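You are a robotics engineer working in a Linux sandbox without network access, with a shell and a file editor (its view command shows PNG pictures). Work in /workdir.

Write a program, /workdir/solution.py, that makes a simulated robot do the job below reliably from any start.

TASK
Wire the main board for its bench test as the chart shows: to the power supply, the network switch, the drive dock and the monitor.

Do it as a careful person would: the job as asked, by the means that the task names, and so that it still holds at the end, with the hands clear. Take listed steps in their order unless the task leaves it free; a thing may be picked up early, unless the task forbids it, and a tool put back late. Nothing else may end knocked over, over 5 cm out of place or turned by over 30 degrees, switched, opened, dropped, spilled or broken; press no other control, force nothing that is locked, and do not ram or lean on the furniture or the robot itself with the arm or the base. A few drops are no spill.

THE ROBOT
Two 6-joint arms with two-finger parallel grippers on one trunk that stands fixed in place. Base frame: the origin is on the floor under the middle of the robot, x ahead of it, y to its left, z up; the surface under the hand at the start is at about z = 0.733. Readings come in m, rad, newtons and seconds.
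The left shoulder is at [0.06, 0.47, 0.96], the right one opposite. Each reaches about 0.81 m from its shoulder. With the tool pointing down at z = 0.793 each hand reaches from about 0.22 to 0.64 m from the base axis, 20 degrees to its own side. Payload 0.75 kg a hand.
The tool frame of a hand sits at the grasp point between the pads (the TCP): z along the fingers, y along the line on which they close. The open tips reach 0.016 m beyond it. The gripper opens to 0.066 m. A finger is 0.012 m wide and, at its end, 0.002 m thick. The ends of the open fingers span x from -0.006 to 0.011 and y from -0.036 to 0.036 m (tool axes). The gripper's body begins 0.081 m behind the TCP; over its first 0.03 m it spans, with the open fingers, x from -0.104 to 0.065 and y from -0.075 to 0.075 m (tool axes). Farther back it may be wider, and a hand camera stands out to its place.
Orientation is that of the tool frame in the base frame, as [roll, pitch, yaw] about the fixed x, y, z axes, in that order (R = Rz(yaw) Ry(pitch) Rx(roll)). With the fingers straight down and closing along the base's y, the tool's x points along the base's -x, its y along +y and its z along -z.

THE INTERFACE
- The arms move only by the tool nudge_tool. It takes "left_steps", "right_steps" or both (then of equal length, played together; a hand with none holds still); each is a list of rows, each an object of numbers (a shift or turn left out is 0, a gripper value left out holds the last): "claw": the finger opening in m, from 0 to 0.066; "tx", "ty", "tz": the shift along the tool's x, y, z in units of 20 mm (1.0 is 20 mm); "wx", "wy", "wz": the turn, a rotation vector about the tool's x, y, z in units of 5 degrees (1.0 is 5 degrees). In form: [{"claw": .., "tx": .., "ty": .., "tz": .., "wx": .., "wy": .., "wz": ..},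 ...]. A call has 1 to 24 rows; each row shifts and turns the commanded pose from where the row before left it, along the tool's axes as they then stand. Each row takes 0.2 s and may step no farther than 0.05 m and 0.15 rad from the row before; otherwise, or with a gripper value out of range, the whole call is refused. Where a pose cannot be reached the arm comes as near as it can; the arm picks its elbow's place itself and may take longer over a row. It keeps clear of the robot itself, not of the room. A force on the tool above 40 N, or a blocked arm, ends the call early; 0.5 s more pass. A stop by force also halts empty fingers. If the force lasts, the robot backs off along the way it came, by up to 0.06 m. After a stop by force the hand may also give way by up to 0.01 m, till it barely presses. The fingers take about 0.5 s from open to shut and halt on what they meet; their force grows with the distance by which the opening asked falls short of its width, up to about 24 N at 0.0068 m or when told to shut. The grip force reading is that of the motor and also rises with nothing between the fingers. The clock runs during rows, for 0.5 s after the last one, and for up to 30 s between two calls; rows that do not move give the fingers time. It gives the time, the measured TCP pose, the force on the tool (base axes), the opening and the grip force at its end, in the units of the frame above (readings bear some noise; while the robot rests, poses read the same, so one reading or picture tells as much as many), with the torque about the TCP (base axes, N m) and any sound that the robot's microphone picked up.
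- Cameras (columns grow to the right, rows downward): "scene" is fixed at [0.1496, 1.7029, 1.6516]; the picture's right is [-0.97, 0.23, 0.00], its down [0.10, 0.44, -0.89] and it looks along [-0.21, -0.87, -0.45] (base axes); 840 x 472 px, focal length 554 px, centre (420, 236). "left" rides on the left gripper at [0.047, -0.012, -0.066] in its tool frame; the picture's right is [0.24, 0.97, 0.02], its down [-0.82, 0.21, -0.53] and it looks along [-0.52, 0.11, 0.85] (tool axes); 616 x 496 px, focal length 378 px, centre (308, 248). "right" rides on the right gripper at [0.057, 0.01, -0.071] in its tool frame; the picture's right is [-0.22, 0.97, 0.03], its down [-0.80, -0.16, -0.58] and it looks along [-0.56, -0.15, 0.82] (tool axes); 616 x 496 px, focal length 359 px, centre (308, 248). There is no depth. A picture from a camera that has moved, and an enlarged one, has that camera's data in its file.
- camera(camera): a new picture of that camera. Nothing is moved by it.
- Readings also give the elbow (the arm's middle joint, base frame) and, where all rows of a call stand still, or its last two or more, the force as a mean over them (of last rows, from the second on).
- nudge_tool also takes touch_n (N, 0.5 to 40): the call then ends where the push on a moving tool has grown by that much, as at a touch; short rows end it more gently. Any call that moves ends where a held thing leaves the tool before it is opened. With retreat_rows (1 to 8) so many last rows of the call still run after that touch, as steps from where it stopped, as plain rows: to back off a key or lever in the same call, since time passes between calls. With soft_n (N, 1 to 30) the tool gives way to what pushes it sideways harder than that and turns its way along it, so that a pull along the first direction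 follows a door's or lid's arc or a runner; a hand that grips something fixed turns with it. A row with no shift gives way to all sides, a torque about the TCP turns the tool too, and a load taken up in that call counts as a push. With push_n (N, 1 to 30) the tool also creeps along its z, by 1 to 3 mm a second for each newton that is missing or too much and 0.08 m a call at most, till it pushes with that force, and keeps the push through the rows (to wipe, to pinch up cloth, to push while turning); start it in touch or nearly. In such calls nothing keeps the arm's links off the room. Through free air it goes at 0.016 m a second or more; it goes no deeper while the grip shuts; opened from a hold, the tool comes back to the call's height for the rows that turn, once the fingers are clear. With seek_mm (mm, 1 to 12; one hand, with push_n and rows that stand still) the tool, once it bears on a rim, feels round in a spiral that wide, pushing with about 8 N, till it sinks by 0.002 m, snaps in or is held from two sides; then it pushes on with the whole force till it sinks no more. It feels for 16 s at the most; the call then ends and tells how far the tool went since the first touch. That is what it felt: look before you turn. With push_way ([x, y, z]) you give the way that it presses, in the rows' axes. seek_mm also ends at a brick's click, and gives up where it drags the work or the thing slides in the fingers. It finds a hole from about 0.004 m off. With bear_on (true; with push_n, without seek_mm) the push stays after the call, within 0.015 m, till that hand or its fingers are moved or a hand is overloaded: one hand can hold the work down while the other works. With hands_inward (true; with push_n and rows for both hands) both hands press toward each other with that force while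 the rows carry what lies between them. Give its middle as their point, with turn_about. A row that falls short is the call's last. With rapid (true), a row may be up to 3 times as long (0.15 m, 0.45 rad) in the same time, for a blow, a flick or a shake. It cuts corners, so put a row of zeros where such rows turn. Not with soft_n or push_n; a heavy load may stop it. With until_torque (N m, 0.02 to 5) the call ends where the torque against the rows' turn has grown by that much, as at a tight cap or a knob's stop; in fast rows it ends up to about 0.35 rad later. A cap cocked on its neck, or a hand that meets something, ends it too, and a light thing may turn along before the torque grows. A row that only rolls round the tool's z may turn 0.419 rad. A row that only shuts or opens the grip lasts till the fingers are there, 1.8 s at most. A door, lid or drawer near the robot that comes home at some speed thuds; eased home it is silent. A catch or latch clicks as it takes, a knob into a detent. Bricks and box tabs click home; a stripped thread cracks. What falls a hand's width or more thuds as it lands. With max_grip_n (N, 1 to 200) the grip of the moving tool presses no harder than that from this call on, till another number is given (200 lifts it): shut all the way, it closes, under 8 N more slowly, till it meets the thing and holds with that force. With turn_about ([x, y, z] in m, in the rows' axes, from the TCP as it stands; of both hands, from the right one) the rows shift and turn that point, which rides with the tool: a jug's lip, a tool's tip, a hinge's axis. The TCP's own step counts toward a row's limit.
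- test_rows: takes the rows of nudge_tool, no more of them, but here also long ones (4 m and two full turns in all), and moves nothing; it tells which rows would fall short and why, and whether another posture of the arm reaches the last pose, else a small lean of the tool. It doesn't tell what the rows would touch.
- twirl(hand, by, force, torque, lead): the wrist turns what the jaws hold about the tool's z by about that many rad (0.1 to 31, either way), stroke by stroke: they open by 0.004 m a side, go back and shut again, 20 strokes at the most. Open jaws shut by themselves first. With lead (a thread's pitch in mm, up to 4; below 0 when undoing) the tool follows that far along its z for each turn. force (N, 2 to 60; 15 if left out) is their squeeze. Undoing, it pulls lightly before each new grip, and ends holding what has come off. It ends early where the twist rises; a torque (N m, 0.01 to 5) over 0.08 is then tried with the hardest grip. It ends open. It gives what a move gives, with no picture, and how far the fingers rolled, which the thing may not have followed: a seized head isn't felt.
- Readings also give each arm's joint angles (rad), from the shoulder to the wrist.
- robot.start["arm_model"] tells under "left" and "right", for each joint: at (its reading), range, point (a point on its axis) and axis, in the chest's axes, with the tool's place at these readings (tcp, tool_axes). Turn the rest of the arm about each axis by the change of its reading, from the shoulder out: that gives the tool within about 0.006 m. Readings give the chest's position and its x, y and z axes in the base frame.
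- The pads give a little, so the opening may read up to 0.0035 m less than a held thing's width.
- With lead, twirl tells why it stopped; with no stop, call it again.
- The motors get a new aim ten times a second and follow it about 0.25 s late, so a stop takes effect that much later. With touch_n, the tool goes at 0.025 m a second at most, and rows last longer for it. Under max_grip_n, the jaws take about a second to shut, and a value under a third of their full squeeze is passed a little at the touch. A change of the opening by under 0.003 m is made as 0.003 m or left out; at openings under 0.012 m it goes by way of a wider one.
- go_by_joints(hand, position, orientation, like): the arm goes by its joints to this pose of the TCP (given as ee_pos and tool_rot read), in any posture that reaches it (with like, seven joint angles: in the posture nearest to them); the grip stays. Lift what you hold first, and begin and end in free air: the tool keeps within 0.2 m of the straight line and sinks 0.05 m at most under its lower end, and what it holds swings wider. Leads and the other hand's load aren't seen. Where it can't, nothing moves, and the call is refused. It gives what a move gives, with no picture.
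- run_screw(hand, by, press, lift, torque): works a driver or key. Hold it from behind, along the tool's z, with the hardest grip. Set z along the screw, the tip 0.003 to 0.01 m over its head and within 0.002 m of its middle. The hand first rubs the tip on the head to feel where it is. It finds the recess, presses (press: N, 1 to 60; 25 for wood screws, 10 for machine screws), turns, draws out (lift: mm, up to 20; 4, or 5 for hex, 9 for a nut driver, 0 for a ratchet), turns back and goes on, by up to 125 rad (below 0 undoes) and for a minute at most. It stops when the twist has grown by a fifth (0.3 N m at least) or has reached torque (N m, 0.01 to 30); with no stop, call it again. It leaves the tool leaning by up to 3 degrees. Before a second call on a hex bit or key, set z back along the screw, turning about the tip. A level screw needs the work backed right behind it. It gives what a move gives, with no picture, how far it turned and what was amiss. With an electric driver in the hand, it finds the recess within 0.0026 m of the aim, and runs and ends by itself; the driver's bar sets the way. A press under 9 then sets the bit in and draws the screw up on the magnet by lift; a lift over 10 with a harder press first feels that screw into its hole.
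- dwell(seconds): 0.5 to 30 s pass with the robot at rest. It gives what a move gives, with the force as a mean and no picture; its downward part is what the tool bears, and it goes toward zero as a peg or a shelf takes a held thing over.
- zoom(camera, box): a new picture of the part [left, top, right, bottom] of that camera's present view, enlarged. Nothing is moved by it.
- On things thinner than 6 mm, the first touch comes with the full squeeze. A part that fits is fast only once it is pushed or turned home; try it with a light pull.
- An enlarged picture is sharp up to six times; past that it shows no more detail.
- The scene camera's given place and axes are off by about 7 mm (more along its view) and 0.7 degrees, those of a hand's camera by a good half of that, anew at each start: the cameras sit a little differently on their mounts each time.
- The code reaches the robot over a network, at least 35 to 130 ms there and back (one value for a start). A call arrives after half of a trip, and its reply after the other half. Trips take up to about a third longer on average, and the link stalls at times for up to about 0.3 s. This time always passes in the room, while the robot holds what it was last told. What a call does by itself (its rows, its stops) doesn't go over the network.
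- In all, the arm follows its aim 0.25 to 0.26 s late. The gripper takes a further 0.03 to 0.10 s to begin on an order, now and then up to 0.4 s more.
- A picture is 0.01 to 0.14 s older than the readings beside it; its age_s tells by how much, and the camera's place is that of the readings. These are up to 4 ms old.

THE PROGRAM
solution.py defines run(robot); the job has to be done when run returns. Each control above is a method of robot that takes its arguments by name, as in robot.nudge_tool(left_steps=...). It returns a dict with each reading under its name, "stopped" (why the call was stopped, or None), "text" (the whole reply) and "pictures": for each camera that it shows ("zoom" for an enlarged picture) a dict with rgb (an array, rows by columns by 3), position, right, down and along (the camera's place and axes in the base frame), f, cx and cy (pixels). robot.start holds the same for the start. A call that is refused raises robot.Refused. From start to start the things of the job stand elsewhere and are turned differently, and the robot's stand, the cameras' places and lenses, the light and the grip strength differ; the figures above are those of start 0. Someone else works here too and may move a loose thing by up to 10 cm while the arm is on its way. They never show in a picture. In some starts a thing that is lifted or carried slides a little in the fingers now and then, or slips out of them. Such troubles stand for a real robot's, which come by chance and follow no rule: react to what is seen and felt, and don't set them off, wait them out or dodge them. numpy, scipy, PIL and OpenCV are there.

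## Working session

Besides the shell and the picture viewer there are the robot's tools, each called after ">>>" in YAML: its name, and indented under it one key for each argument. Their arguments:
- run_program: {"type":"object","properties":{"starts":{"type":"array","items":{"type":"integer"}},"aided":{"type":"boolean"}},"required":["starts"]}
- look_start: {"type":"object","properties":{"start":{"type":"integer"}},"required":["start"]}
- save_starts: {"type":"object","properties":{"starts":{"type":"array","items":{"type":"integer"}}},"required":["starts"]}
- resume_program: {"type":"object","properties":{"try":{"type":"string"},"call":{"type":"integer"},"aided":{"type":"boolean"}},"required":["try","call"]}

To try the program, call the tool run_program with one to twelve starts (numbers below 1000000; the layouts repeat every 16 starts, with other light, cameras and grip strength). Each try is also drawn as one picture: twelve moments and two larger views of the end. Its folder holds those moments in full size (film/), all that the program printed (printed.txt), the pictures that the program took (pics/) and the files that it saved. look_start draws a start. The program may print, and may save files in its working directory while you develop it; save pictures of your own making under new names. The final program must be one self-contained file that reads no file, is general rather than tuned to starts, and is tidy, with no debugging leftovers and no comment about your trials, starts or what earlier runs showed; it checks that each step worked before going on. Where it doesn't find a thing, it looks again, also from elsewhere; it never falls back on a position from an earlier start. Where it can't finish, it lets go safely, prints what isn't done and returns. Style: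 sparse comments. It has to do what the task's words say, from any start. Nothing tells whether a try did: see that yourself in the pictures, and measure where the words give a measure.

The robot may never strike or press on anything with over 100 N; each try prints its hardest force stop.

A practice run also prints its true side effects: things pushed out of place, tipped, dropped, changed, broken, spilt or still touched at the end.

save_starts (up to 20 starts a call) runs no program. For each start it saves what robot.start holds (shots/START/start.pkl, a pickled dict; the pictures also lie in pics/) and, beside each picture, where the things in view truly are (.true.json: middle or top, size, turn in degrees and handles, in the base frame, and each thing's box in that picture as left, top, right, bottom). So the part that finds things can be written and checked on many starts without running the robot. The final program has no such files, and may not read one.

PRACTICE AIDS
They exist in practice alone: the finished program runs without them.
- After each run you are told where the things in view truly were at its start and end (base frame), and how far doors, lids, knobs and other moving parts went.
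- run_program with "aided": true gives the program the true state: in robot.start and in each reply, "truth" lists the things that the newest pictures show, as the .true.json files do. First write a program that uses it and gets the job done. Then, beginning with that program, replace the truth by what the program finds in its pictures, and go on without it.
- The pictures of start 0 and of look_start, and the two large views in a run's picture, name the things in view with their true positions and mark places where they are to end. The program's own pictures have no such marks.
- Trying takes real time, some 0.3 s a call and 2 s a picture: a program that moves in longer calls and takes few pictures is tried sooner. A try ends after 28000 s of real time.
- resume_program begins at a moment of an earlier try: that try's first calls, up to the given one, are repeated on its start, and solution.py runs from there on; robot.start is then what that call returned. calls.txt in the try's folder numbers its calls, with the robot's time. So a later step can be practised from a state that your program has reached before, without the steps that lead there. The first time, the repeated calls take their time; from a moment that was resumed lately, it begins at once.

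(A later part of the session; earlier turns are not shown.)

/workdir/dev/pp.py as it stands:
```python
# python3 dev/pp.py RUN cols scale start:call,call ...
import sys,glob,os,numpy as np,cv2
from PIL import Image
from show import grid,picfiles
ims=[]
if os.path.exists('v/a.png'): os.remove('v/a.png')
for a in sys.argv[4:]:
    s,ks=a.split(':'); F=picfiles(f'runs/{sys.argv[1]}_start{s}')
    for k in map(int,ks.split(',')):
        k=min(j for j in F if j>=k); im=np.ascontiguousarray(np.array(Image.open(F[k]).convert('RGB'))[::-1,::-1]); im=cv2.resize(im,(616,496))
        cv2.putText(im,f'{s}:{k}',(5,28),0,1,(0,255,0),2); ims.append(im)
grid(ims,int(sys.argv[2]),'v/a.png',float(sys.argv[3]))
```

View /workdir/v/a.png

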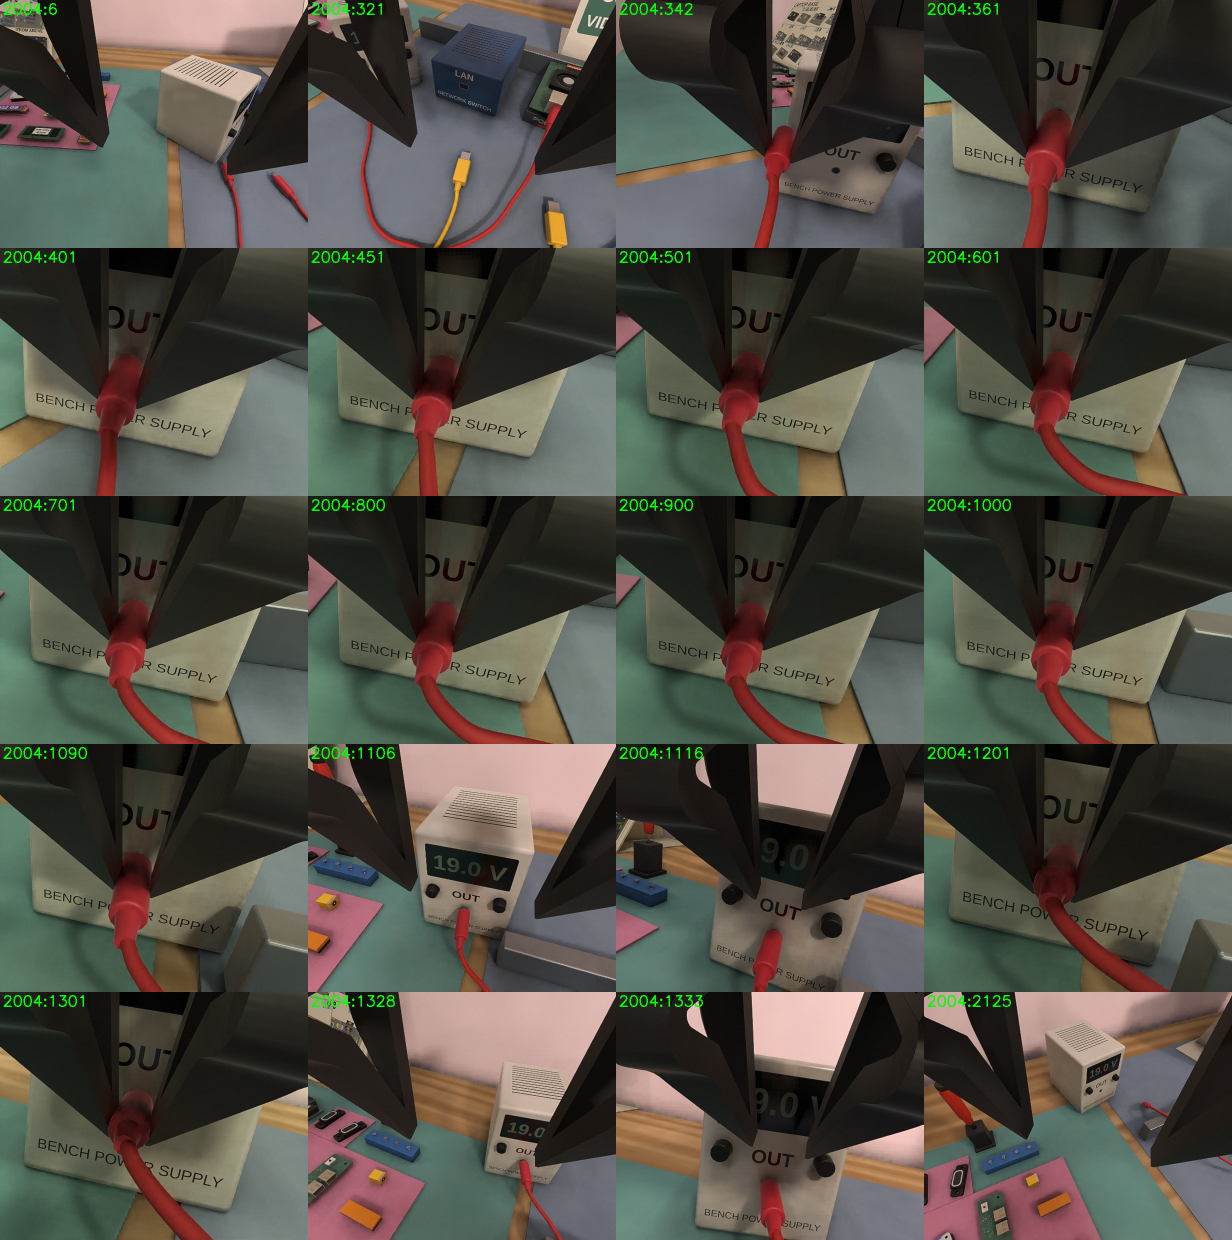

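```bash
cd /workdir && ls shots | sort -n | tr '\n' ' '; ls shots/$(ls shots | head -1) shots/$(ls shots | head -1)/pics; head -c 900 shots/$(ls shots | head -1)/pics/*scene.true.json; echo; head -12 runs/032_start116/notes.txt | cut -c1-200; cat src/30_kin.py | sed -n 95,267p
```

```text
0 1 2 3 4 5 6 7 8 9 10 11 12 13 14 15 16 17 18 19 shots/0:
pics
start.pkl

shots/0/pics:
000_left.json
000_left.png
000_left.true.json
000_right.json
000_right.png
000_right.true.json
000_scene.json
000_scene.png
000_scene.true.json
{"time_s": 0.0, "things": [{"name": "red lead", "centre": [0.308, 0.162, 0.735], "corners": [[0.235, 0.183, 0.734], [0.277, 0.105, 0.736], [0.422, 0.148, 0.741], [0.375, 0.23, 0.739]], "top_z": 0.741, "box": [227, 277, 290, 303]}, {"name": "red plug", "centre": [0.397, 0.229, 0.74], "size": [0.013, 0.013, 0.048], "yaw": -92.0, "tilt": 90, "foot_top_z": [0.733, 0.746], "box": [224, 300, 241, 306]}, {"name": "red plug", "centre": [0.442, 0.159, 0.74], "size": [0.013, 0.013, 0.048], "yaw": -63.0, "tilt": 88, "foot_top_z": [0.733, 0.747], "box": [212, 288, 227, 296]}, {"name": "yellow lead", "centre": [0.392, 0.048, 0.737], "corners": [[0.317, 0.039, 0.735], [0.357, -0.011, 0.735], [0.496, 0.089, 0.74], [0.496, 0.089, 0.74]], "top_z": 0.74, "box": [204, 263, 264, 283]}, {"name": "yellow plug", "centre": [0.519, 0.085, 0.74], "size": [0.016, 0.014, 0.052], "yaw": -100.0, "tilt": 90, "foot_top
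36 survey 745.57 97.52 [('lswitch', 6), ('rboard', 4), ('rmonitor', 3), ('rdock', 3), ('lsupply', 1), ('lboard', 1)] 2
36 {'dock': '(531 -299 788.5 h-2.8)', 'board': '(541 -103 788.5 h0.2)', 'switch': '(527 105 788.5 h2.7)', 'monitor': '(519 -441 788.5 h1.5)', 'supply': '(505 226 788.5 h51.8)'}
36 mat 5.46 (0 -87 0.0 h-1.1) 410.92
36 red [('2.15', '(464 241 751.5 h-1.7)'), ('3.35', '(445 167 751.1 h16.4)'), ('0.09', '(451 241 751.6 h-2.2)')]
36 yellow [('3.31', '(409 70 751.6 h29.1)'), ('3.54', '(451 -9 751.8 h30.3)')]
36 blue [('3.77', '(407 -180 750.5 h-45.4)'), ('2.35', '(497 -119 750.8 h-38.2)')]
36   lead 0.00 0.91
36   lead 0.61 0.65
36   lead 0.01 0.95
36   lead 0.00 0.99
36 white [('2.29', '(482 -315 751.5 h34.4)'), ('1.36', '(469 -241 751.4 h24.3)'), ('0.01', '(483 -585 752.4 h-66.4)')]
36 ===== clear monitor white

    def __init__(self, robot, hand):
        self.robot, self.hand, self.reply = robot, hand, robot.start
        self.kin = Kinematics(robot.start["arm_model"][hand], np.array(robot.start["chest position"]))
        self.take(robot.start)
        self.command = self.read
        self.lens = View(robot.start["pictures"][hand])
        self.given_mount = inv(self.read) @ self.lens.pose
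        self.errors = np.zeros(13)  # six joint offsets, shoulder sag, camera mount
        self.drag = np.zeros((2, 6))  # correction of the lag, for falling and rising joints
        self.command_known = False
        self.other = None

    def take(self, reply):
        self.reply = reply
        self.read = frame(Rotation.from_euler("xyz", reply[self.hand + "_tool_rot"]).as_matrix(),
                          reply[self.hand + "_ee_pos"])
        self.q = self.kin.joints(self.read)
        self.width = reply[self.hand + "_gripper_width"]
        self.force = np.array(reply[self.hand + "_force"])

    def reach(self, q):
        return self.kin.upper * np.cos(self.kin.upper_zero - q[1]) + self.kin.fore * np.sin(q[1] + q[2])

    def misread(self, q):
        return self.errors[:6] + np.eye(6)[1] * self.errors[6] * self.reach(q)

    def true_pose(self, q):
        return self.kin.forward(q + self.misread(q))

    def posture(self, T):
        q = self.kin.joints(T)
        return q - self.misread(q - self.misread(q))

    @property
    def pose(self):
        return self.true_pose(self.q)

    @property
    def mount(self):
        return moved(self.given_mount, self.errors[7:])

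    def lag(self, q, way):
        """Where each joint comes to rest against its command, by weight and friction, after moving this way."""
        r = self.reach(q)
        sag = np.array([0, 0.045 * r, 0.0065, 0, 0.002, 0])
        friction = np.array([0.0028, 0.002 + 0.026 * r, 0.0075, 0.002, 0.0035, 0.0025])
        return sag - way * friction + self.drag.mean(axis=0) + way * (self.drag[1] - self.drag[0]) / 2

    def jump(self, T):
        """A move by joints through free air; it also makes the commanded pose known again."""
        q = self.posture(T)
        T = self.kin.forward(q)
        self.take(self.robot.go_by_joints(
            hand=self.hand, position=T[:3, 3].tolist(), like=np.insert(q, 2, 0).tolist(),
            orientation=Rotation.from_matrix(T[:3, :3]).as_euler("xyz").tolist()))
        self.command, self.command_known = T, True

    def play(self, commands):
        """Sends joint commands as rows. False if the robot stopped on the way."""
        rows = []
        for q in commands:
            goal = self.kin.forward(q)
            d = offset(self.command, goal)
            for left in range(int(max(norm(d[:3]) / 0.045, norm(d[3:]) / 0.14)) + 1, 0, -1):
                d = offset(self.command, goal) / left
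                rows.append(as_row(d))
                self.command = moved(self.command, d)
        for k in range(0, len(rows), 24):
            self.take(self.robot.nudge_tool(**{self.hand + "_steps": rows[k:k + 24]}))
            if self.reply["stopped"] or "out of reach" in self.reply["text"]:
                self.other.take(self.reply)
                for arm in (self, self.other) if self.reply["stopped"] else (self,):
                    spring = COMPLIANCE * (arm.levers(arm.q) @ arm.force) * (not self.reply["stopped"])
                    arm.command, arm.command_known = arm.kin.forward(arm.q - arm.lag(arm.q, 0) - spring), False
                return False
        return True

    def move(self, *poses, step=0.02, free=True):
        """Goes through the poses, leading each joint by its lag, which moves through free air refine."""
        q, way, commands = self.q, np.zeros(6), []
        for T in poses:
            for ahead in self.kin.route(q, self.posture(T), step):
                way = np.clip(way + (ahead - q) / 0.0006, -1, 1)
                q = ahead
                commands.append(q - self.lag(q, way))
        q0 = self.q  #D
        if not self.play(commands):
            return False
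        TRACE.append(("move", self.hand, q0, q, way, commands[-1], self.q, free, self.command_known, len(TAP.calls) if TAP else 0))  #D
        if free and self.command_known:
            miss = np.clip(self.q - q, -0.005, 0.005) * (abs(way) == 1)
            self.drag = np.clip(self.drag + miss * np.where([way < 0, way > 0], 0.4, 0.15), -0.012, 0.012)
        return True

    def settle(self, T, within, tries=4):
        drag = self.drag
        for _ in range(tries):
            d = offset(self.pose, T)
            if norm(d[:3]) < within and norm(d[3:]) < 15 * within:
                break
            if not self.move(T, step=0.01) or norm(offset(self.pose, T)[:3]) > 0.012:
                break
        if norm(offset(self.pose, T)[:3]) > 2 * within:
            self.drag = drag

    def levers(self, q):
        """Joint torques per force at the fingertips (base axes)."""
        J = self.kin.jacobian(q)
        return (J[:3].T + np.cross(J[3:].T, FINGERTIP)) @ self.kin.forward(q)[:3, :3].T

    def bear(self, T, force, way, wiggles=(), onward=0.0015):
        """Aims at T against a load, after leaning with each of the further forces in turn.

        Returns how much more force along the way was needed, or None if stopped.
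        """
        q = self.posture(T)
        levers = self.levers(q)
        round_waist, most = levers[0] / norm(levers[0]), LEASH / COMPLIANCE[0] / max(norm(levers[0]), 0.5) ** 2
        force = force + round_waist * (np.clip(force @ round_waist, -most, most) - force @ round_waist)
        loads = [(force + extra, np.clip(levers @ extra / 0.3, -1, 1)) for extra in wiggles for _ in range(2)]
        loads.append((force, np.clip((self.posture(frame(p=onward * way) @ T) - self.q) / 0.0012, -1, 1)))
        commands = [q - self.lag(q, sense) + COMPLIANCE * (levers @ load) for load, sense in loads]
        if min(map(self.room, commands)) < 0 or abs(q[5]) > 3.08 or not self.play(commands):
            return None
        lever = levers @ way
        return lever @ (q - self.q) / (lever @ (COMPLIANCE * lever))

    def relax(self):
        self.play([self.q - self.lag(self.q, 0)])

    def room(self, q):
        """How far the shoulder is from its stop, or the elbow from being straight."""
        return min(self.kin.lowest - q[1], self.kin.upper_zero + q[2] - np.pi / 2 - 0.16)

    def strain(self, T):
        """A cost for working at T; infinite if the arm cannot."""
        q, lens = self.posture(T), (T @ self.given_mount)[:3, 3] - self.kin.shoulder
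        if lens[0] < 0.165 and lens[2] < -0.1:  # the camera would meet the robot's base plate
            return np.inf
        if self.room(q) < 0.03 or q[2] > 2.9 or not 0.1 < q[4] < 2.1 or abs(q[3]) > 2.4 or abs(q[5]) > 2.95:
            return np.inf
        return float(3 * ramp(self.room(q), 0.2, 0.03) ** 2 + 3 * ramp(self.kin.stretch(T), 0.92, 0.99) ** 2
                     + 5 * ramp(q[4], 0.4, 0.1) ** 2 + ramp(abs(q[3]), 1.5, 2.4) + 6 * ramp(q[2], 2.5, 2.9) ** 2)

    def body(self, T, opening):
        lens = self.mount[:3, 3] + 0.013 * np.vstack([np.eye(3), -np.eye(3)])
        return apply(T, np.vstack([hand_points(round(opening / MM)), lens]))

    def forearm(self, T):
        q = self.kin.joints(T)
        elbow = turn([0, 0, self.kin.sense * q[0]]) @ turn([0, q[1] - self.kin.upper_zero, 0])[:, 0] * self.kin.upper
        return self.kin.shoulder + np.linspace(elbow, self.kin.wrist(T), 12)

    def claw(self, opening):
        self.take(self.robot.nudge_tool(**{self.hand + "_steps": [{"claw": float(opening)}] * 2}))

    def picture(self, reply, name):
        view = View(reply["pictures"][name])
        self.q = view.q = self.kin.joints(view.pose @ inv(self.given_mount))
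        view.arm, view.pose, view.opening = self, self.pose @ self.mount, self.width
        return view

    def look(self, points=None, margin=25):
        """A picture, enlarged about these points if any are given."""
        if points is None:
            return self.picture(self.robot.camera(camera=self.hand), self.hand)
        size = np.array(self.lens.grey.shape[::-1])
        uv = np.clip(self.lens.project(inv(self.pose @ self.mount), points), 0, size)
        half = size / 2 * np.clip(((np.ptp(uv, axis=0) + 2 * margin) / size).max(), 1 / 5, 1)
        middle = np.clip((uv.min(axis=0) + uv.max(axis=0)) / 2, half, size - half)
        box = np.r_[middle - half, middle + half].round().astype(int).tolist()
        return self.picture(self.robot.zoom(camera=self.hand, box=box), "zoom")
```

```bash
cd /workdir && python3 dev/pp.py 039 4 0.5 2003:27,501,582,752,760,785,795,798,806,827,835,854,880,914,1001,1133
```

```text
(no output)
```

View /workdir/v/a.png

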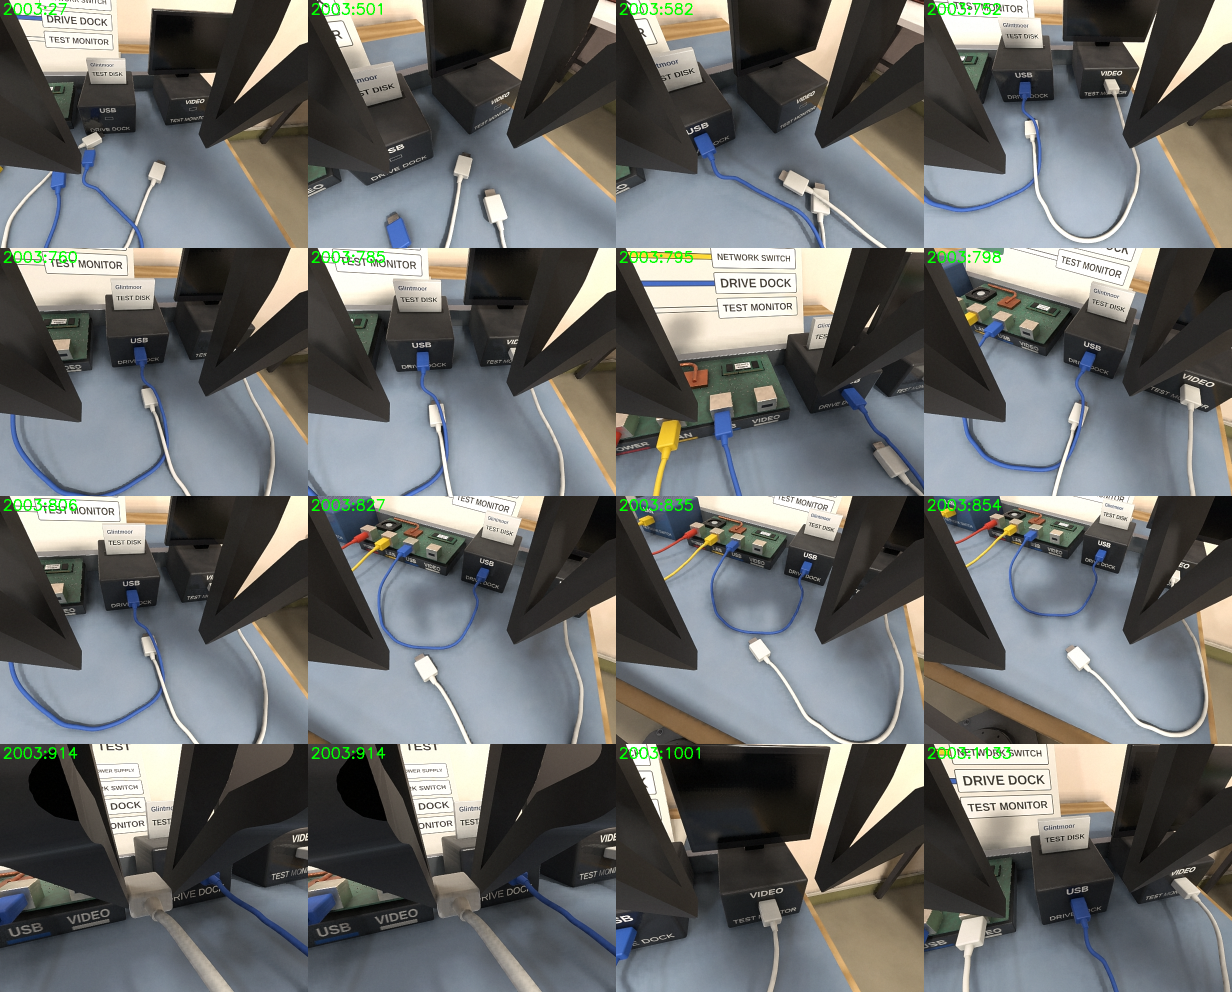

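```bash
cd /workdir; ls -d runs/*_start{4,20,36,52,68,84,100,116,132,1012} 2>/dev/null | tr '\n' ' '; echo; awk '/=====  supply red/{f=1} /=====  (switch|board) yellow/{f=0} f' runs/032_start116/notes.txt | cut -c1-120 | awk 'NR<16 || NR%3==0'
```

```text
runs/005_start4 runs/008_start4 runs/009_start4 runs/018_start4 runs/019_start4 runs/027_start36 runs/028_start52 runs/030_start84 runs/032_start116 
315 =====  supply red
319 red [('0.55', '(463 242 751.0 h43.8)')]
319 plan left cost 0.56 pitch 25.00 open 23.68 
323   lying 1.00 [ 0.5  0.2 -0.7  0.  -1.4 -0.5]
326   lying 1.00 [ 0.9  0.1 -0.3 -0.  -1.2  0.2]
328   down [ 0.3 -0.1  0.2 -0.   0.2 -0.1]
329   width -1.48
331   in hand 0.94 [ 0.5 -0.  -0.3 -0.1  0.1 -0.1]
331   spin 0.08
336   lookout [-39.1  45.8  46.8] 22
337   in hand 1.00 [ 0.2 -0.1 -0.2  0.   0.6 -0.2]
337   panel 20 [-0.1 -0.4 -0.4  0.   0.   0. ]
342   in hand 1.00 [ 0.1  0.   0.1 -0.  -0.3 -0. ]
342   line 1.00 7 [-26.1   0.1  -0.9   0.1  -0.2   0.3]
344   in hand 0.98 [-0.2 -0.   0.1 -0.1 -0.1  0. ]
348   line 0.96 11 [-3.4 -0.6 -1.3 -0.3  0.1 -0.1]
354   f 0 [-1 -9 -5] 0.93 13 [-8.7 -0.1 -0.3  0.1 -0.1] dev [ 0.3 -0.3  0.2] slip -0.36 side 0.00
360   f 2 [-3 10  1] 0.88 13 [-7.5 -0.2 -0.4 -0.1  0.1] dev [ 0.2 -0.5  0.2] slip -0.40 side 0.08
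366   f 5 [-5  4 -5] 0.92 14 [-6.9 -0.1 -0.3  0.  -0.3] dev [-0.  -0.9  0.2] slip -0.37 side 0.25
372   f 2 [-4 -8 -3] 0.96 14 [-6.3 -0.2 -0.4 -0.  -0.2] dev [ 0.  -0.7  0.2] slip -0.33 side 0.00
378   f 8 [-7  5 -4] 0.93 14 [-5.6 -0.1  0.3 -0.2 -0.5] dev [ 0.4 -0.7  0.3] slip -0.33 side 0.41
384   f 8 [ -7 -12  -4] 0.82 13 [-3.7 -0.1 -1.1 -0.3  1.2] dev [11.1  5.1 -2.2] slip -1.64 side 2.59
390   f 4 [ -1 -10  -7] 0.93 12 [-3.4 -0.1 -1.4  0.1  1. ] dev [ 30.6  24.8 -12.7] slip -1.74 side 1.67
396   f 4 [ 0 -9 -7] 0.89 13 [-3.4 -0.1 -1.3 -0.1  1. ] dev [ 37.9  38.9 -21.2] slip -1.76 side 1.52
402   f 4 [ 2 -9 -6] 0.93 13 [-3.4  0.1 -1.  -0.  -0.6] dev [ 44.2  49.1 -27.7] slip -1.59 side 1.46
408   f 4 [ 2 -9 -6] 0.93 14 [-3.5  0.1 -0.7 -0.3 -1. ] dev [ 50.1  56.9 -33. ] slip -1.59 side 1.46
414   f 4 [ 2 -8 -7] 0.96 15 [-3.5 -0.  -0.5 -0.1 -0.8] dev [ 54.9  62.8 -37.6] slip -1.49 side 1.51
420   f 4 [ 2 -8 -4] 0.96 15 [-3.5 -0.1 -0.2  0.  -0.7] dev [ 60.7  68.4 -42.2] slip -1.51 side 1.61
426   f 4 [ 3 -6 -6] 0.93 15 [-3.4 -0.1  0.   0.  -1.1] dev [ 66.6  72.2 -46.8] slip -1.51 side 1.64
432   f 3 [ 5 -6 -6] 0.96 15 [-3.5 -0.   0.6 -0.3 -1.6] dev [ 71.2  73.1 -49.1] slip -1.43 side 1.57
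438   f 4 [-8  0  1] 0.96 15 [-3.4 -0.   0.8 -0.1 -2. ] dev [ 73.8  72.5 -49.8] slip -1.44 side 1.47
444   f 2 [-2 -3  1] 0.93 15 [-3.4  0.   1.1 -0.4 -1.7] dev [ 79.2  71.  -51.1] slip -1.27 side 1.57
450   f 5 [-10  -2   1] 0.86 15 [-3.3  0.1  1.1 -0.1 -2.3] dev [ 79.8  71.2 -51.4] slip -1.43 side 1.73
456   f 3 [-9 -1  4] 0.93 15 [-3.3  0.1  1.3 -0.4 -2.1] dev [ 86.8  69.3 -53.1] slip -1.29 side 1.39
462   f 4 [-10  -1   3] 0.96 15 [-3.2  0.1  1.3 -0.  -2.5] dev [ 88.7  69.4 -53.8] slip -1.38 side 1.50
468   f 3 [-11  -1   6] 0.96 15 [-3.2  0.1  1.7 -0.2 -2.4] dev [ 95.   68.6 -55.8] slip -1.24 side 1.32
474   f 2 [-7 -1  3] 0.93 15 [-3.1 -0.   2.  -0.7 -1. ] dev [102.3  67.  -58.1] slip -1.23 side 1.56
480   f 2 [-11  -1   5] 0.93 15 [-3.1  0.1  1.6 -0.  -2. ] dev [105.   64.9 -58.7] slip -1.27 side 1.03
486   f 3 [-11  -1   4] 0.93 15 [-3.1  0.   1.5 -0.2 -2. ] dev [107.7  63.1 -59.3] slip -1.27 side 1.25
492   f 5 [-12  -3   1] 0.93 15 [-3.1 -0.   1.6 -0.  -1.4] dev [110.3  62.1 -60. ] slip -1.30 side 1.39
498   f 4 [-11  -2   3] 0.93 15 [-3.  -0.1  1.5 -0.  -1.1] dev [115.3  57.1 -60.9] slip -1.35 side 0.90
504   f 3 [-11  -2   3] 0.93 15 [-3.  -0.1  1.2 -0.2 -1.2] dev [118.9  51.5 -61.2] slip -1.44 side 0.75
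510   f 2 [-12  -1   4] 1.00 15 [-2.9 -0.1  0.5 -0.3 -1.1] dev [122.9  44.6 -61.3] slip -1.68 side 0.63
516   f 3 [-9 -1  1] 1.00 16 [-2.9 -0.2  0.5 -0.1 -0.9] dev [125.3  41.5 -61.7] slip -1.70 side 0.71
522   f 4 [-11  -2   1] 1.00 15 [-2.9 -0.2  0.5 -0.1 -0.8] dev [127.4  38.5 -61.9] slip -1.70 side 0.78
528   f 7 [-19  -1   6] 1.00 15 [-2.8 -0.2  0.5  0.4 -0.7] dev [130.3  34.3 -62.3] slip -1.67 side 0.61
534   f 13 [-26   0   6] 0.93 15 [-1.7 -0.4 -1.6  0.7  0.1] dev [133.5  35.3 -64. ] slip -2.83 side -0.00
540   f 15 [-20   3   1] 0.79 16 [-0.7 -0.6 -1.1  0.2  2.4] dev [134.5  35.2 -64.5] slip -3.36 side -3.55
546   f 20 [-27   6   2] 0.90 16 [-0.2 -0.6 -0.7  0.1  2.5] dev [134.6  35.4 -64.5] slip -3.67 side -4.48
550   f 20 [-21   4  -2] 0.75 15 [ 4.6 -0.3  2.  -0.5  0.8] dev [130.2  34.  -63. ] slip -3.94 side -5.05
557   pull 2 [ 7  0 -4] 0.79 14 [ 7.7 -0.1  0.8  0.1  0.3] dev [131.9  38.5 -64.4] slip -7.48 side -0.69
563   pull 3 [12  1 -4] 0.83 14 [ 7.7 -0.1  0.8 -0.2 -0.2] dev [124.8  46.1 -62.7] slip -7.61 side -0.71
569   pull 3 [11  0 -5] 0.86 14 [ 7.6 -0.2  0.8  0.2 -0.3] dev [116.8  55.5 -60.9] slip -7.62 side -0.83
575   pull 3 [11  1 -4] 0.89 14 [ 7.6 -0.2  0.9 -0.2  0. ] dev [108.1  62.5 -58.8] slip -7.58 side -1.73
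581   pull 3 [10  0 -6] 0.93 14 [ 7.5 -0.2  0.8 -0.1  0.2] dev [ 96.7  69.2 -55.6] slip -7.61 side -1.91
587   pull 4 [10  0 -4] 0.72 14 [ 7.5 -0.2  0.9 -0.1  0.4] dev [ 88.3  73.6 -53.7] slip -7.50 side -2.74
593   pull 6 [6 2 2] 0.83 14 [ 7.4 -0.2  0.7  0.  -0.1] dev [ 82.1  74.7 -51.4] slip -7.53 side -4.44
599   pull 4 [-4  5  0] 0.76 13 [ 7.4 -0.3  0.6  0.  -1.3] dev [ 66.7  69.3 -44.1] slip -7.24 side -4.68
605   pull 4 [-4  7 -1] 0.71 12 [ 7.3 -0.2  0.7  0.1 -0.1] dev [ 55.   62.3 -37.5] slip -7.36 side -3.77
611   pull 4 [-4  8 -1] 0.62 12 [ 7.3 -0.2  0.7 -0.1 -0.6] dev [ 46.4  54.5 -31.6] slip -4.02 side -4.42
617   pull 4 [-4  8 -1] 0.76 13 [ 7.3 -0.2  0.8  0.1 -0.7] dev [ 38.9  43.8 -24.3] slip -6.51 side -3.83
623   pull 4 [-2  9 -1] 0.79 13 [ 7.3 -0.2  0.8  0.1 -0.6] dev [ 33.   33.2 -17.4] slip -7.22 side -3.92
629   pull 4 [ 1  9 -1] 0.82 13 [ 7.3 -0.2  0.8  0.2 -0.4] dev [ 28.   23.6 -11.4] slip -7.37 side -3.71
```

```bash
cd /workdir && sed -n 1,60p src/50_job.py; sed -n 296,402p src/50_job.py; grep -n "def find_mat" -A32 src/40_bench.py
```

```text
# ---------------------------------------------------------------- the job

UP = np.array([0.0, 0.0, 1.0])
End = namedtuple("End", "name colour")
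Grasp = namedtuple("Grasp", "cost arm grip opening squared")
Hold = namedtuple("Hold", "arm pose panel force")
ENDS = [End(name, colour) for colour, lead in CHART.items() for name in (lead.device, "board")]
SLIDING = (2, 0.7, 0.05, 0.1, 0.05, 0.5)  # slack of a plug that can only have moved lengthwise
MOUTH = 3.2 * MM  # a tip that is in no deeper than this is not yet guided by its socket


class Setback(Exception):
    """A step did not work; the plug is tried afresh."""


def far_end(end):
    return End(CHART[end.colour].device if end.name == "board" else "board", end.colour)


def rank(end):
    return list(CHART).index(end.colour)


def raised(T, height):
    return shift(z=height) @ T


def levelled(T):
    return upright(T[:3, 3], heading_of(T))


def apart(A, B):
    return norm(middle_of(A) - middle_of(B))


def spin(angle):
    return frame(turn([angle, 0, 0]))


def unspun(held):
    """A held plug's frame, turned about its axis so that y lies along the line on which the fingers close."""
    return held @ spin(np.arctan2(held[1, 2], held[1, 1]))


class Job(Bench):
    def __init__(self, robot):
        super().__init__(robot)
        self.mishaps = (Setback, robot.Refused, cv2.error, np.linalg.LinAlgError)
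        self.loose = {}  # where the plug for each socket was last seen lying
        self.ajar = {}  # pose, against its socket, of a plug that sticks there but is not home
        self.snapped = set()  # plugs that were heard to snap in
        self.homes, self.trails = {}, {}  # where each device stood at first, and the way that it slid
        self.tries, self.fumbles, self.shifted = Counter(), Counter(), Counter()
        self.carrier = self.held = self.pressing = None
        self.unseen = 0.0  # how far the device being pushed has gone since it was last seen
        self.chance = np.random.default_rng(0)

    # ------------------------------------------------------------ moving about
        return sum((start - T)[1, 3] * (goal - T)[1, 3] < 0 for other, T in self.loose.items() if other != end)

    def tautness(self, end, plug, in_the_end=False):
        """How taut, up to 1, the lead is with this end's plug at that pose and the other one plugged in."""
        span = norm(apply(plug, (-0.04, 0, 0)) - apply(self.socket(*far_end(end)), (-0.04, 0, 0))) / MM
        return ramp(span, LEAD_LENGTH - 55, LEAD_LENGTH + 15) * (in_the_end or far_end(end) in self.plugged)

    def next_end(self, limit):
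        def trouble(end):
            socket = self.socket(*end)
            # A far socket that faces away from the other one needs all the lead's slack, so it comes first.
            faces_away = offset(self.socket(*far_end(end)), socket)[0] > 0.13
            return (3 * sum(self.shut_in(other, T, {end}) for other, T in self.loose.items()) + 8 * faces_away
                    + self.passed_over(end, self.loose.get(end, socket), socket) + 2 * (self.tries[end] // 3))

        todo = [end for end in ENDS if end not in self.plugged and self.tries[end] < limit]
        return min(todo, key=lambda end: (rank(end), trouble(end)), default=None)

    def blocker(self, end):
        """A plug that has to be moved out of the way before this end is plugged in, or None."""
        for other in sorted(set(self.loose) - set(self.ajar) - {end}, key=lambda other: self.loose[other][1, 3]):
            if self.within_course(end, [middle_of(self.loose[other])]) > -0.07:
                with suppress(Setback):
                    self.find_plug(other)
            earlier = {end} | {e for e in ENDS if rank(end) <= rank(e) < rank(other)}
            if self.shut_in(other, self.loose[other], earlier) > 0.4 + 0.22 * self.shifted[other]:
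                return other
        return None

    def grip_on(self, colour, pitch, skew=0.0):
        """The tool's pose in the frame of a plug that it holds by the sides."""
        R = tool_turn(skew, pitch)
        height = 1.5 + 5 * np.sin(abs(pitch)) - CHART[colour].body[2] * self.scale / 2
        back = (17 + 4 * ramp(pitch, 18 * DEG, 8 * DEG)) * self.scale
        return frame(R, np.array([-back, 0, height]) * MM - R @ FINGERTIP)

    def grasps(self, colour, plug):
        width = CHART[colour].body[1] * MM * self.scale
        options = []
        pitches = range(-10, 41 if colour == "red" else 46, 5)
        for arm, pitch, skew in itertools.product(self.arms, pitches, (0, 15, -15, 30, -30)):
            grip = self.grip_on(colour, pitch * DEG, skew * DEG)
            T, opening = plug @ grip, width + 0.011 + 0.0003 * abs(skew)
            cost = arm.strain(T) + abs(skew) / 8 + ((pitch - 20) / 15) ** 2
            if cost < np.inf and arm.strain(raised(T, 0.06)) < np.inf and (T @ arm.mount)[2, 3] > self.table + 0.028:
                gap = min(self.gap(arm, raised(T, height), opening) for height in (0, 0.02, 0.04))
                if gap > 0.001:
                    cost += 3 * ramp(gap, 0.01, 0)
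                    options.append(Grasp(cost, arm, grip, opening, self.grip_on(colour, pitch * DEG)))
        return sorted(options, key=lambda grasp: grasp.cost)[:30]

    def plugging_cost(self, arm, end, grip):
        socket, opening = self.socket(*end), CHART[end.colour].body[1] * MM + 0.006
        cost = arm.strain(socket @ shift(0.008) @ grip) + 0.5 * arm.strain(socket @ shift(-0.045) @ grip)
        if cost == np.inf or (gap := self.gap(arm, socket @ grip, opening)) < 0.001:
            return np.inf
        last = self.at_rail(end.name) @ inv(self.panels[end.name]) @ socket @ grip
        held_down = end.name == "board" and SIDE[arm.hand] * CHART[end.colour].board_y > -50
        if_it_slides = min(arm.strain(last), 14 if end.name == "board" and not held_down else 8)
        if_it_slides += 8 * ramp(self.gap(arm, last, opening, end.name), 0.008, 0)
        blind = ramp(len(self.marks_in_sight(arm, end, socket, grip)), 6, 2)
        return cost + 3 * ramp(gap, 0.008, 0) + 4 * blind + if_it_slides * (0.2 if held_down else 0.8)

    def best_spin(self, arm, end, grip):
        """The round plug goes in any way round, so the hand may lean to its own side. Returns cost and angle."""
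        angles = -SIDE[arm.hand] * np.arange(0, 46 if end.colour == "red" else 1, 15) * DEG
        costs = [self.plugging_cost(arm, end, spin(angle) @ grip) + 5 * abs(angle) for angle in angles]
        return min(costs), angles[np.argmin(costs)]

    def lying(self, colour, point, heading):
        return upright((*point[:2], self.table + CHART[colour].body[2] / 2 * MM * self.scale), heading)

    def crowding(self, end, place, plugged):
        nearest = min((apart(place, T) for other, T in self.loose.items() if other != end), default=1)
        room = self.clearance(around(place, (10, -15), (0,), (12,))).min()
        return (5 * ramp(nearest, 0.06, 0.03) + 10 * ramp(room, 0.025, 0.005)
                + 10 * self.shut_in(end, place, plugged))

    def plans_to_plug(self, end, plug):
        """Grasps that serve for plugging in, and those with a place from which the plug is taken anew."""
        grasps = self.grasps(end.colour, plug)
        plans = [(g.cost + self.best_spin(g.arm, end, g.squared)[0], g, None) for g in grasps]
        if end not in self.ajar and all(plan[0] > 7 for plan in plans):
            socket = self.socket(*end)
            finals = [(arm, self.grip_on(end.colour, p * DEG)) for arm in self.arms for p in range(5, 50, 5)]
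            finals = [(self.best_spin(arm, end, grip)[0], arm, grip) for arm, grip in finals]
            for back, side, swing in itertools.product((0.07, 0.1, 0.13), (0, 0.03, -0.03), (0, 0.3, -0.3)):
                place = self.lying(end.colour, apply(socket, (-back, side, 0)), heading_of(socket) + swing)
                then = min(cost + arm.strain(place @ grip) for cost, arm, grip in finals) + abs(swing)
                then += 5 * apart(place, plug) + self.crowding(end, place, self.plugged) + 5 * (1 + self.shifted[end])
                plans += [(g.cost + g.arm.strain(place @ g.squared) + then, g, place) for g in grasps[:6]]
        return plans

    def plans_to_clear(self, end, plug):
        """Grasps with a place where the plug is out of the way of the other leads."""
        grasps, plans = self.grasps(end.colour, plug)[:6], []
        plugged, socket = self.plugged | {other for other in ENDS if rank(other) <= rank(end)}, self.socket(*end)
        places = [self.lying(end.colour, plug[:2, 3] + (x, y), heading_of(plug) / 3)
                  for x in np.arange(-0.075, 0.11, 0.015) for y in np.arange(-0.168, 0.17, 0.012)]
        costs = [self.crowding(end, T, plugged) + 25 * apart(T, plug) + 20 * abs(T - socket)[1, 3]
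                 + 3 * self.passed_over(end, plug, T) for T in places]
        for k, g in itertools.product(np.argsort(costs)[:40], grasps):
            T = places[k] @ g.squared
            if self.gap(g.arm, T, g.opening) > 0.004:
                plans.append((g.cost + g.arm.strain(T) + costs[k], g, places[k]))
        return plans

114:    def find_mat(self):
115-        """Finds the mat, along whose back the rail runs, by the bare wood at its sides."""
116-        x, y = np.arange(0.3, 0.5, 0.004)[:, None], np.arange(-0.7, 0.7, 0.002)
117-        spots = np.dstack(np.broadcast_arrays(x, y, self.table))
118-        wood, seen = 0, 1e-3
119-        for view in self.views:
120-            uv = view.project(inv(view.pose), spots)
121-            rgb = (sample(view.rgb, uv) + 12) / (self.mat_colour(view) + 12)
122-            lit = view.inside(uv) & (rgb.max(axis=2) > 0.6)
123-            wood, seen = wood + lit * ramp(rgb[..., 0] / rgb[..., 2], 1.6, 2.4), seen + lit
124-        outer = [apply(self.panels[name], (0.065, 0, 0)) for name in ("supply", "monitor")]
125-        options = []
126-        for slope in np.arange(-0.3, 0.3, 0.01):
127-            profile = np.mean([np.interp(y + slope * at, y, row) for at, row in zip(x, wood / seen)], axis=0)
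128-            rise = np.convolve(profile, [1] * 6 + [0] + [-1] * 6, "same")
129-            edges = [side * rise * (abs(y + slope * p[0] - p[1] - 0.05 * side) < 0.09)
130-                     for side, p in zip((1, -1), outer)]
131-            options.append((sum(map(max, edges)), np.arctan(slope), *y[np.argmax(edges, axis=1)]))
132-        _, heading, left, right = max(options)
133-        self.mat, self.mat_half = upright((0, (left + right) / 2, 0), heading), (left - right) / 2 * np.cos(heading)
134-        note("mat", _, xyh(self.mat), self.mat_half / MM)  #D
135-
136-    def at_rail(self, name):
137-        """About where a device comes to stand if it is pushed back against the rail."""
138-        backs = {other: apply(inv(self.mat) @ T, np.outer((1, -1), (0, 0.5, 0)) * size + (size[0], 0, 0))
139-                 for other, T in self.panels.items() for size in [np.array(PANELS[other].size) * MM * self.scale]}
140-        rail = max(corners[:, 0].max() for corners in backs.values()) + 0.008
141-        return self.mat @ shift(rail - 130 * MM * self.scale, backs[name][:, 1].mean(), self.panels[name][2, 3])
142-
143-    def clearance(self, points, without=None):
144-        """Distance of each point from the nearest device or plugged-in plug; below 0 inside it."""
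145-        gaps = []
146-        for name in set(self.panels) - {without}:
```

```bash
cd /workdir && cat > dev/sup.py <<'E'
import glob,re,sys,numpy as np
rows=[]
for r in glob.glob(f'/workdir/runs/{sys.argv[1]}_*/notes.txt'):
    t=open(r).read(); s=int(r.split('start')[1].split('/')[0])
    dev={k:np.array([float(x),float(y),float(h)]) for k,x,y,h in re.findall(r"'(\w+)': '\((\S+) (\S+) \S+ h(\S+)\)'",t)}
    m=re.search(r'mat \S+ \(0 (\S+) \S+ h(\S+)\) (\S+)',t)
    if not m: continue
    sc=float(re.search(r'survey \S+ (\S+)',t)[1])/100
    my,mh,half=map(float,m.groups())
    R=lambda a:np.array([[np.cos(np.radians(a)),-np.sin(np.radians(a))],[np.sin(np.radians(a)),np.cos(np.radians(a))]])
    inm=lambda d,p:R(-mh)@(d[:2]+R(d[2])@np.array(p)-(0,my))
    W=dict(supply=50,switch=55,dock=50,monitor=55,board=120)
    rail=max(inm(d,(130*sc,k*W[n]*sc))[0] for n,d in dev.items() for k in(1,-1))+8
    name=sys.argv[2] if len(sys.argv)>2 else 'supply'; sg=1 if name=='supply' else -1
    d=dev[name]; b=inm(d,(130*sc,0))
    sec=''.join(x for x in t.split('=====') if x.startswith('  '+name))
    F=re.findall(r' f (-?\d+) .*dev \[(.*?)\].*side (\S+)',sec)
    e=np.array(F[-1][1].split(),float); d2=np.r_[d[:2]+R(d[2])@e[:2],d[2]+e[2]]; b2=inm(d2,(130*sc,0))
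    rows.append((s%16,'%2d %-14s h%5.0f back out %4.0f to rail %4.0f | end h%5.0f out %4.0f to rail %4.0f F %s steps %3d steered %3d hold %d'%(s%16,r.split('/')[-2],d[2]-mh,sg*b[1]-half,rail-b[0],d2[2]-mh,sg*b2[1]-half,rail-b2[0],F[-1][0],len(F),sum(abs(float(f[2]))>.9 for f in F),'pressing' in sec)))
for _,l in sorted(rows): print(l)
E
python3 dev/sup.py '0[23][0-9]' | awk '$1==4 || $1==8 || $2 ~ /^03[0-2]/'
```

```text
Traceback (most recent call last):
  File "/workdir/dev/sup.py", line 18, in <module>
    e=np.array(F[-1][1].split(),float); d2=np.r_[d[:2]+R(d[2])@e[:2],d[2]+e[2]]; b2=inm(d2,(130*sc,0))
               ~^^^^
IndexError: list index out of range
```

```bash
cd /workdir && sed -i 's/^    e=np.array(F/    if not F: continue\n    e=np.array(F/' dev/sup.py && python3 dev/sup.py '0[23][0-9]' | awk '$1==4 || $1==8 || $2 ~ /^03[0-2]/'; cat dev/x4.py; cat dev/debug.py
```

```text
 0 030_start80    h   -2 back out  -36 to rail   68 | end h   -1 out  -36 to rail   58 F 8 steps  15 steered   0 hold 0
 0 032_start112   h   -1 back out  -33 to rail   76 | end h   -1 out  -33 to rail   76 F 7 steps   9 steered   0 hold 0
 1 031_start81    h  -35 back out  -91 to rail   49 | end h    0 out -121 to rail    1 F 22 steps  58 steered  40 hold 0
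 2 030_start82    h  -38 back out  -69 to rail   68 | end h  -39 out  -71 to rail   66 F 11 steps  14 steered   0 hold 0
 2 032_start114   h  -39 back out  -70 to rail   67 | end h   -0 out  -91 to rail    5 F 19 steps  49 steered  23 hold 0
 3 030_start83    h   -5 back out  -36 to rail   72 | end h    0 out  -40 to rail   -2 F 22 steps  27 steered   0 hold 0
 3 031_start99    h   -5 back out  -36 to rail   72 | end h    0 out  -40 to rail   -2 F 15 steps  26 steered   0 hold 0
 3 032_start115   h   -6 back out  -40 to rail   72 | end h    0 out  -45 to rail   -2 F 15 steps  26 steered   1 hold 0
 3 032_start131   h   -5 back out  -34 to rail   77 | end h   -5 out  -35 to rail   60 F 3 steps  10 steered   0 hold 0
 4 028_start52    h   53 back out   13 to rail  103 | end h  -11 out   14 to rail    2 F 22 steps 131 steered 100 hold 0
 4 030_start84    h   53 back out   13 to rail  104 | end h   -8 out   14 to rail    5 F 25 steps 101 steered  61 hold 0
 4 032_start116   h   53 back out   13 to rail  103 | end h  -13 out   13 to rail    3 F 21 steps 100 steered  65 hold 0
 5 031_start85    h   10 back out  -54 to rail   24 | end h   11 out  -53 to rail   19 F 11 steps  12 steered   0 hold 0
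 6 030_start86    h  -28 back out  -42 to rail   49 | end h  -29 out  -44 to rail   46 F 9 steps  11 steered   0 hold 0
 6 032_start118   h  -28 back out  -40 to rail   49 | end h   -5 out  -54 to rail    6 F 13 steps  35 steered  21 hold 0
 7 030_start87    h   29 back out  -16 to rail   39 | end h   -9 out   -5 to rail    5 F 10 steps  48 steered  36 hold 0
 7 032_start119   h   29 back out  -16 to rail   41 | end h   -9 out   -4 to rail    6 F 13 steps  36 steered  25 hold 0
 8 028_start56    h    3 back out  -20 to rail   75 | end h    3 out  -19 to rail   70 F 8 steps   9 steered   0 hold 0
 8 031_start88    h    3 back out  -19 to rail   76 | end h    1 out -127 to rail   12 F 21 steps  41 steered   5 hold 0
 8 032_start120   h    4 back out  -19 to rail   80 | end h   -5 out  -21 to rail   19 F 15 steps  57 steered  27 hold 0
 8 038_start1016  h    3 back out  -19 to rail   77 | end h   -1 out  -21 to rail   14 F 21 steps  52 steered  28 hold 0
 8 038_start136   h    4 back out  -19 to rail   81 | end h   -5 out  -20 to rail   19 F 17 steps  49 steered  23 hold 0
 8 038_start152   h    3 back out  -20 to rail   76 | end h    3 out  -19 to rail   71 F 8 steps  10 steered   0 hold 0
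 8 038_start168   h    3 back out  -20 to rail   75 | end h  -10 out  -19 to rail   14 F 16 steps  51 steered  26 hold 0
 8 038_start184   h    3 back out  -20 to rail   76 | end h    1 out  -78 to rail   12 F 20 steps  95 steered  47 hold 0
 8 038_start200   h    2 back out  -22 to rail   70 | end h    2 out  -21 to rail   65 F 9 steps  11 steered   0 hold 0
 9 031_start89    h   13 back out  -42 to rail   66 | end h   13 out  -39 to rail   57 F 7 steps   9 steered   0 hold 0
10 031_start90    h   12 back out    1 to rail   65 | end h  -16 out    3 to rail    2 F 18 steps  62 steered  36 hold 0
11 031_start91    h    1 back out  -22 to rail   32 | end h   -3 out  -20 to rail    9 F 18 steps  26 steered  16 hold 0
12 030_start92    h   11 back out  -41 to rail   43 | end h   -1 out  -37 to rail   -5 F 17 steps  48 steered  18 hold 0
12 032_start124   h   12 back out  -38 to rail   47 | end h   -4 out  -31 to rail   -3 F 14 steps  40 steered  17 hold 0
13 031_start93    h    3 back out  -68 to rail   18 | end h    3 out  -68 to rail   13 F 13 steps  14 steered   0 hold 0
13 032_start125   h    2 back out  -73 to rail   10 | end h   -0 out  -75 to rail    4 F 16 steps  15 steered   0 hold 0
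14 031_start94    h   -1 back out  -65 to rail   10 | end h    0 out  -63 to rail    7 F 17 steps  17 steered   0 hold 0
14 032_start126   h   -1 back out  -65 to rail    9 | end h    0 out  -64 to rail    7 F 9 steps  22 steered   0 hold 0
15 030_start95    h   11 back out    3 to rail   47 | end h   -9 out    9 to rail    2 F 10 steps  41 steered  29 hold 0
15 031_start111   h   11 back out    4 to rail   54 | end h  -11 out   10 to rail   10 F 17 steps  46 steered  31 hold 0
15 032_start127   h   11 back out    3 to rail   46 | end h    2 out    7 to rail   24 F 4 steps  23 steered   7 hold 0

_next = Job.next_end
def _resumed(self, limit):
    if not hasattr(self, "begun"):
        self.begun = True
        for end in ENDS:
            self.snapped.add(end)
            self.inspect(end)
    return _next(self, limit)
Job.next_end = _resumed

_init = Job.__init__
def _with_pictures(self, robot):
    robot.start = dict(robot.start)
    robot.start.setdefault("arm_model", {'left': {'at': [0.90286, 0.26669, 0.0, 1.25297, -0.00105, 1.63764, 0.89867], 'range': [[-3.05433, 3.05433], [-1.81514, 1.22173], [0.0, 0.0], [0.03491, 3.10669], [-3.05433, 3.05433], [-1.8326, 2.19911], [-3.05433, 3.05433]], 'point': [[0.06, 0.47, -0.048], [0.06, 0.47, 0.0], [0.06, 0.47, 0.0], [0.1445, 0.3628, 0.2737], [0.2682, 0.206, 0.2839], [0.3301, 0.1276, 0.2891], [0.3292, 0.1289, 0.1843]], 'axis': [[0.0, 0.0, -1.0], [0.7851, 0.6193, 0.0], [0.0, 0.0, 0.0], [0.7851, 0.6193, 0.0], [-0.6185, 0.7841, -0.0511], [0.7851, 0.6194, 0.001], [0.0089, -0.0129, 0.9999]], 'slides': [False, False, False, False, False, False, False], 'tcp': [0.3284, 0.1302, 0.0893], 'tool_axes': [[-1.0, 0.0033, 0.0082], [0.0034, 0.9999, 0.0128], [-0.0081, 0.0128, -0.9999]]}, 'right': {'at': [1.06116, 0.30735, 0.0, 1.18944, 0.00087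, 1.66225, 1.05889], 'range': [[-3.05433, 3.05433], [-1.81514, 1.22173], [0.0, 0.0], [0.03491, 3.10669], [-3.05433, 3.05433], [-1.8326, 2.19911], [-3.05433, 3.05433]], 'point': [[0.06, -0.47, -0.0481], [0.06, -0.47, 0.0], [0.06, -0.47, 0.0], [0.132, -0.3412, 0.2679], [0.2293, -0.1671, 0.2827], [0.2779, -0.0801, 0.2901], [0.2769, -0.0816, 0.1854]], 'axis': [[0.0, 0.0, 1.0], [-0.8729, 0.4878, 0.0], [0.0, 0.0, 0.0], [-0.8729, 0.4878, 0.0], [0.4865, 0.8706, 0.074], [-0.873, 0.4878, 0.0009], [-0.0092, -0.0147, -0.9998]], 'slides': [False, False, False, False, False, False, False], 'tcp': [0.2761, -0.083, 0.0904], 'tool_axes': [[-1.0, -0.0016, 0.0084], [-0.0017, 0.9999, -0.0147], [-0.0084, -0.0147, -0.9999]]}})
    robot.start["pictures"] = {h: robot.camera(camera=h)["pictures"][h] for h in SIDE}
    _init(self, robot)
    for arm in self.arms:
        arm.claw(OPEN)
Job.__init__ = _with_pictures

# ======== development only
import pickle, traceback, time
np.set_printoptions(precision=2, suppress=True, linewidth=200)
TRACE = []
NOTES = []
class Tap:
    def __init__(s, robot):
        s.robot = robot; s.start = robot.start; s.Refused = robot.Refused; s.calls = []
    def __getattr__(s, name):
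        def call(**kw):
            try:
                r = getattr(s.robot, name)(**kw)
            except s.Refused as e:
                s.calls.append((name, kw, {'refused': str(e)})); note('REFUSED', name, e); raise
            s.calls.append((name, kw, {k: ({c: {a: b for a, b in p.items() if a != 'rgb'} for c, p in v.items()} if k == 'pictures' else v) for k, v in r.items()}))
            extra = [l for l in r['text'].split('\n') if l.strip() and not l.startswith(('time', 'left_', 'right_', 'chest', 'stops so far')) and 'joints allow' not in l] if name not in ('camera', 'zoom') else []
            if extra: note('  !', ' | '.join(extra)[:150])
            return r
        return call
TAP = None
def note(*a):
    NOTES.append('%d ' % (len(TAP.calls) if TAP else 0) + ' '.join('%.2f' % x if isinstance(x, (float, np.floating)) else str(x) for x in a))
def mmdeg(d): return np.r_[d[:3] / MM, d[3:] / DEG].round(1)
def xyh(T): return '(%.0f %.0f %.1f h%.1f)' % (*(T[:3, 3] / MM), heading_of(T) / DEG)
_run = run
def run(robot):
    global TAP
    TAP = Tap(robot); t0 = time.process_time()
    try:
        _run(TAP)
    except Exception:
        note(traceback.format_exc()); print(traceback.format_exc()[-600:])
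    finally:
        note('cpu', time.process_time() - t0)
        if type(robot).__name__ != 'Replay':
            pickle.dump((robot.start, TAP.calls, TRACE), open('log.pkl', 'wb'))
            open('notes.txt', 'w').write('\n'.join(NOTES) + '\n')
```

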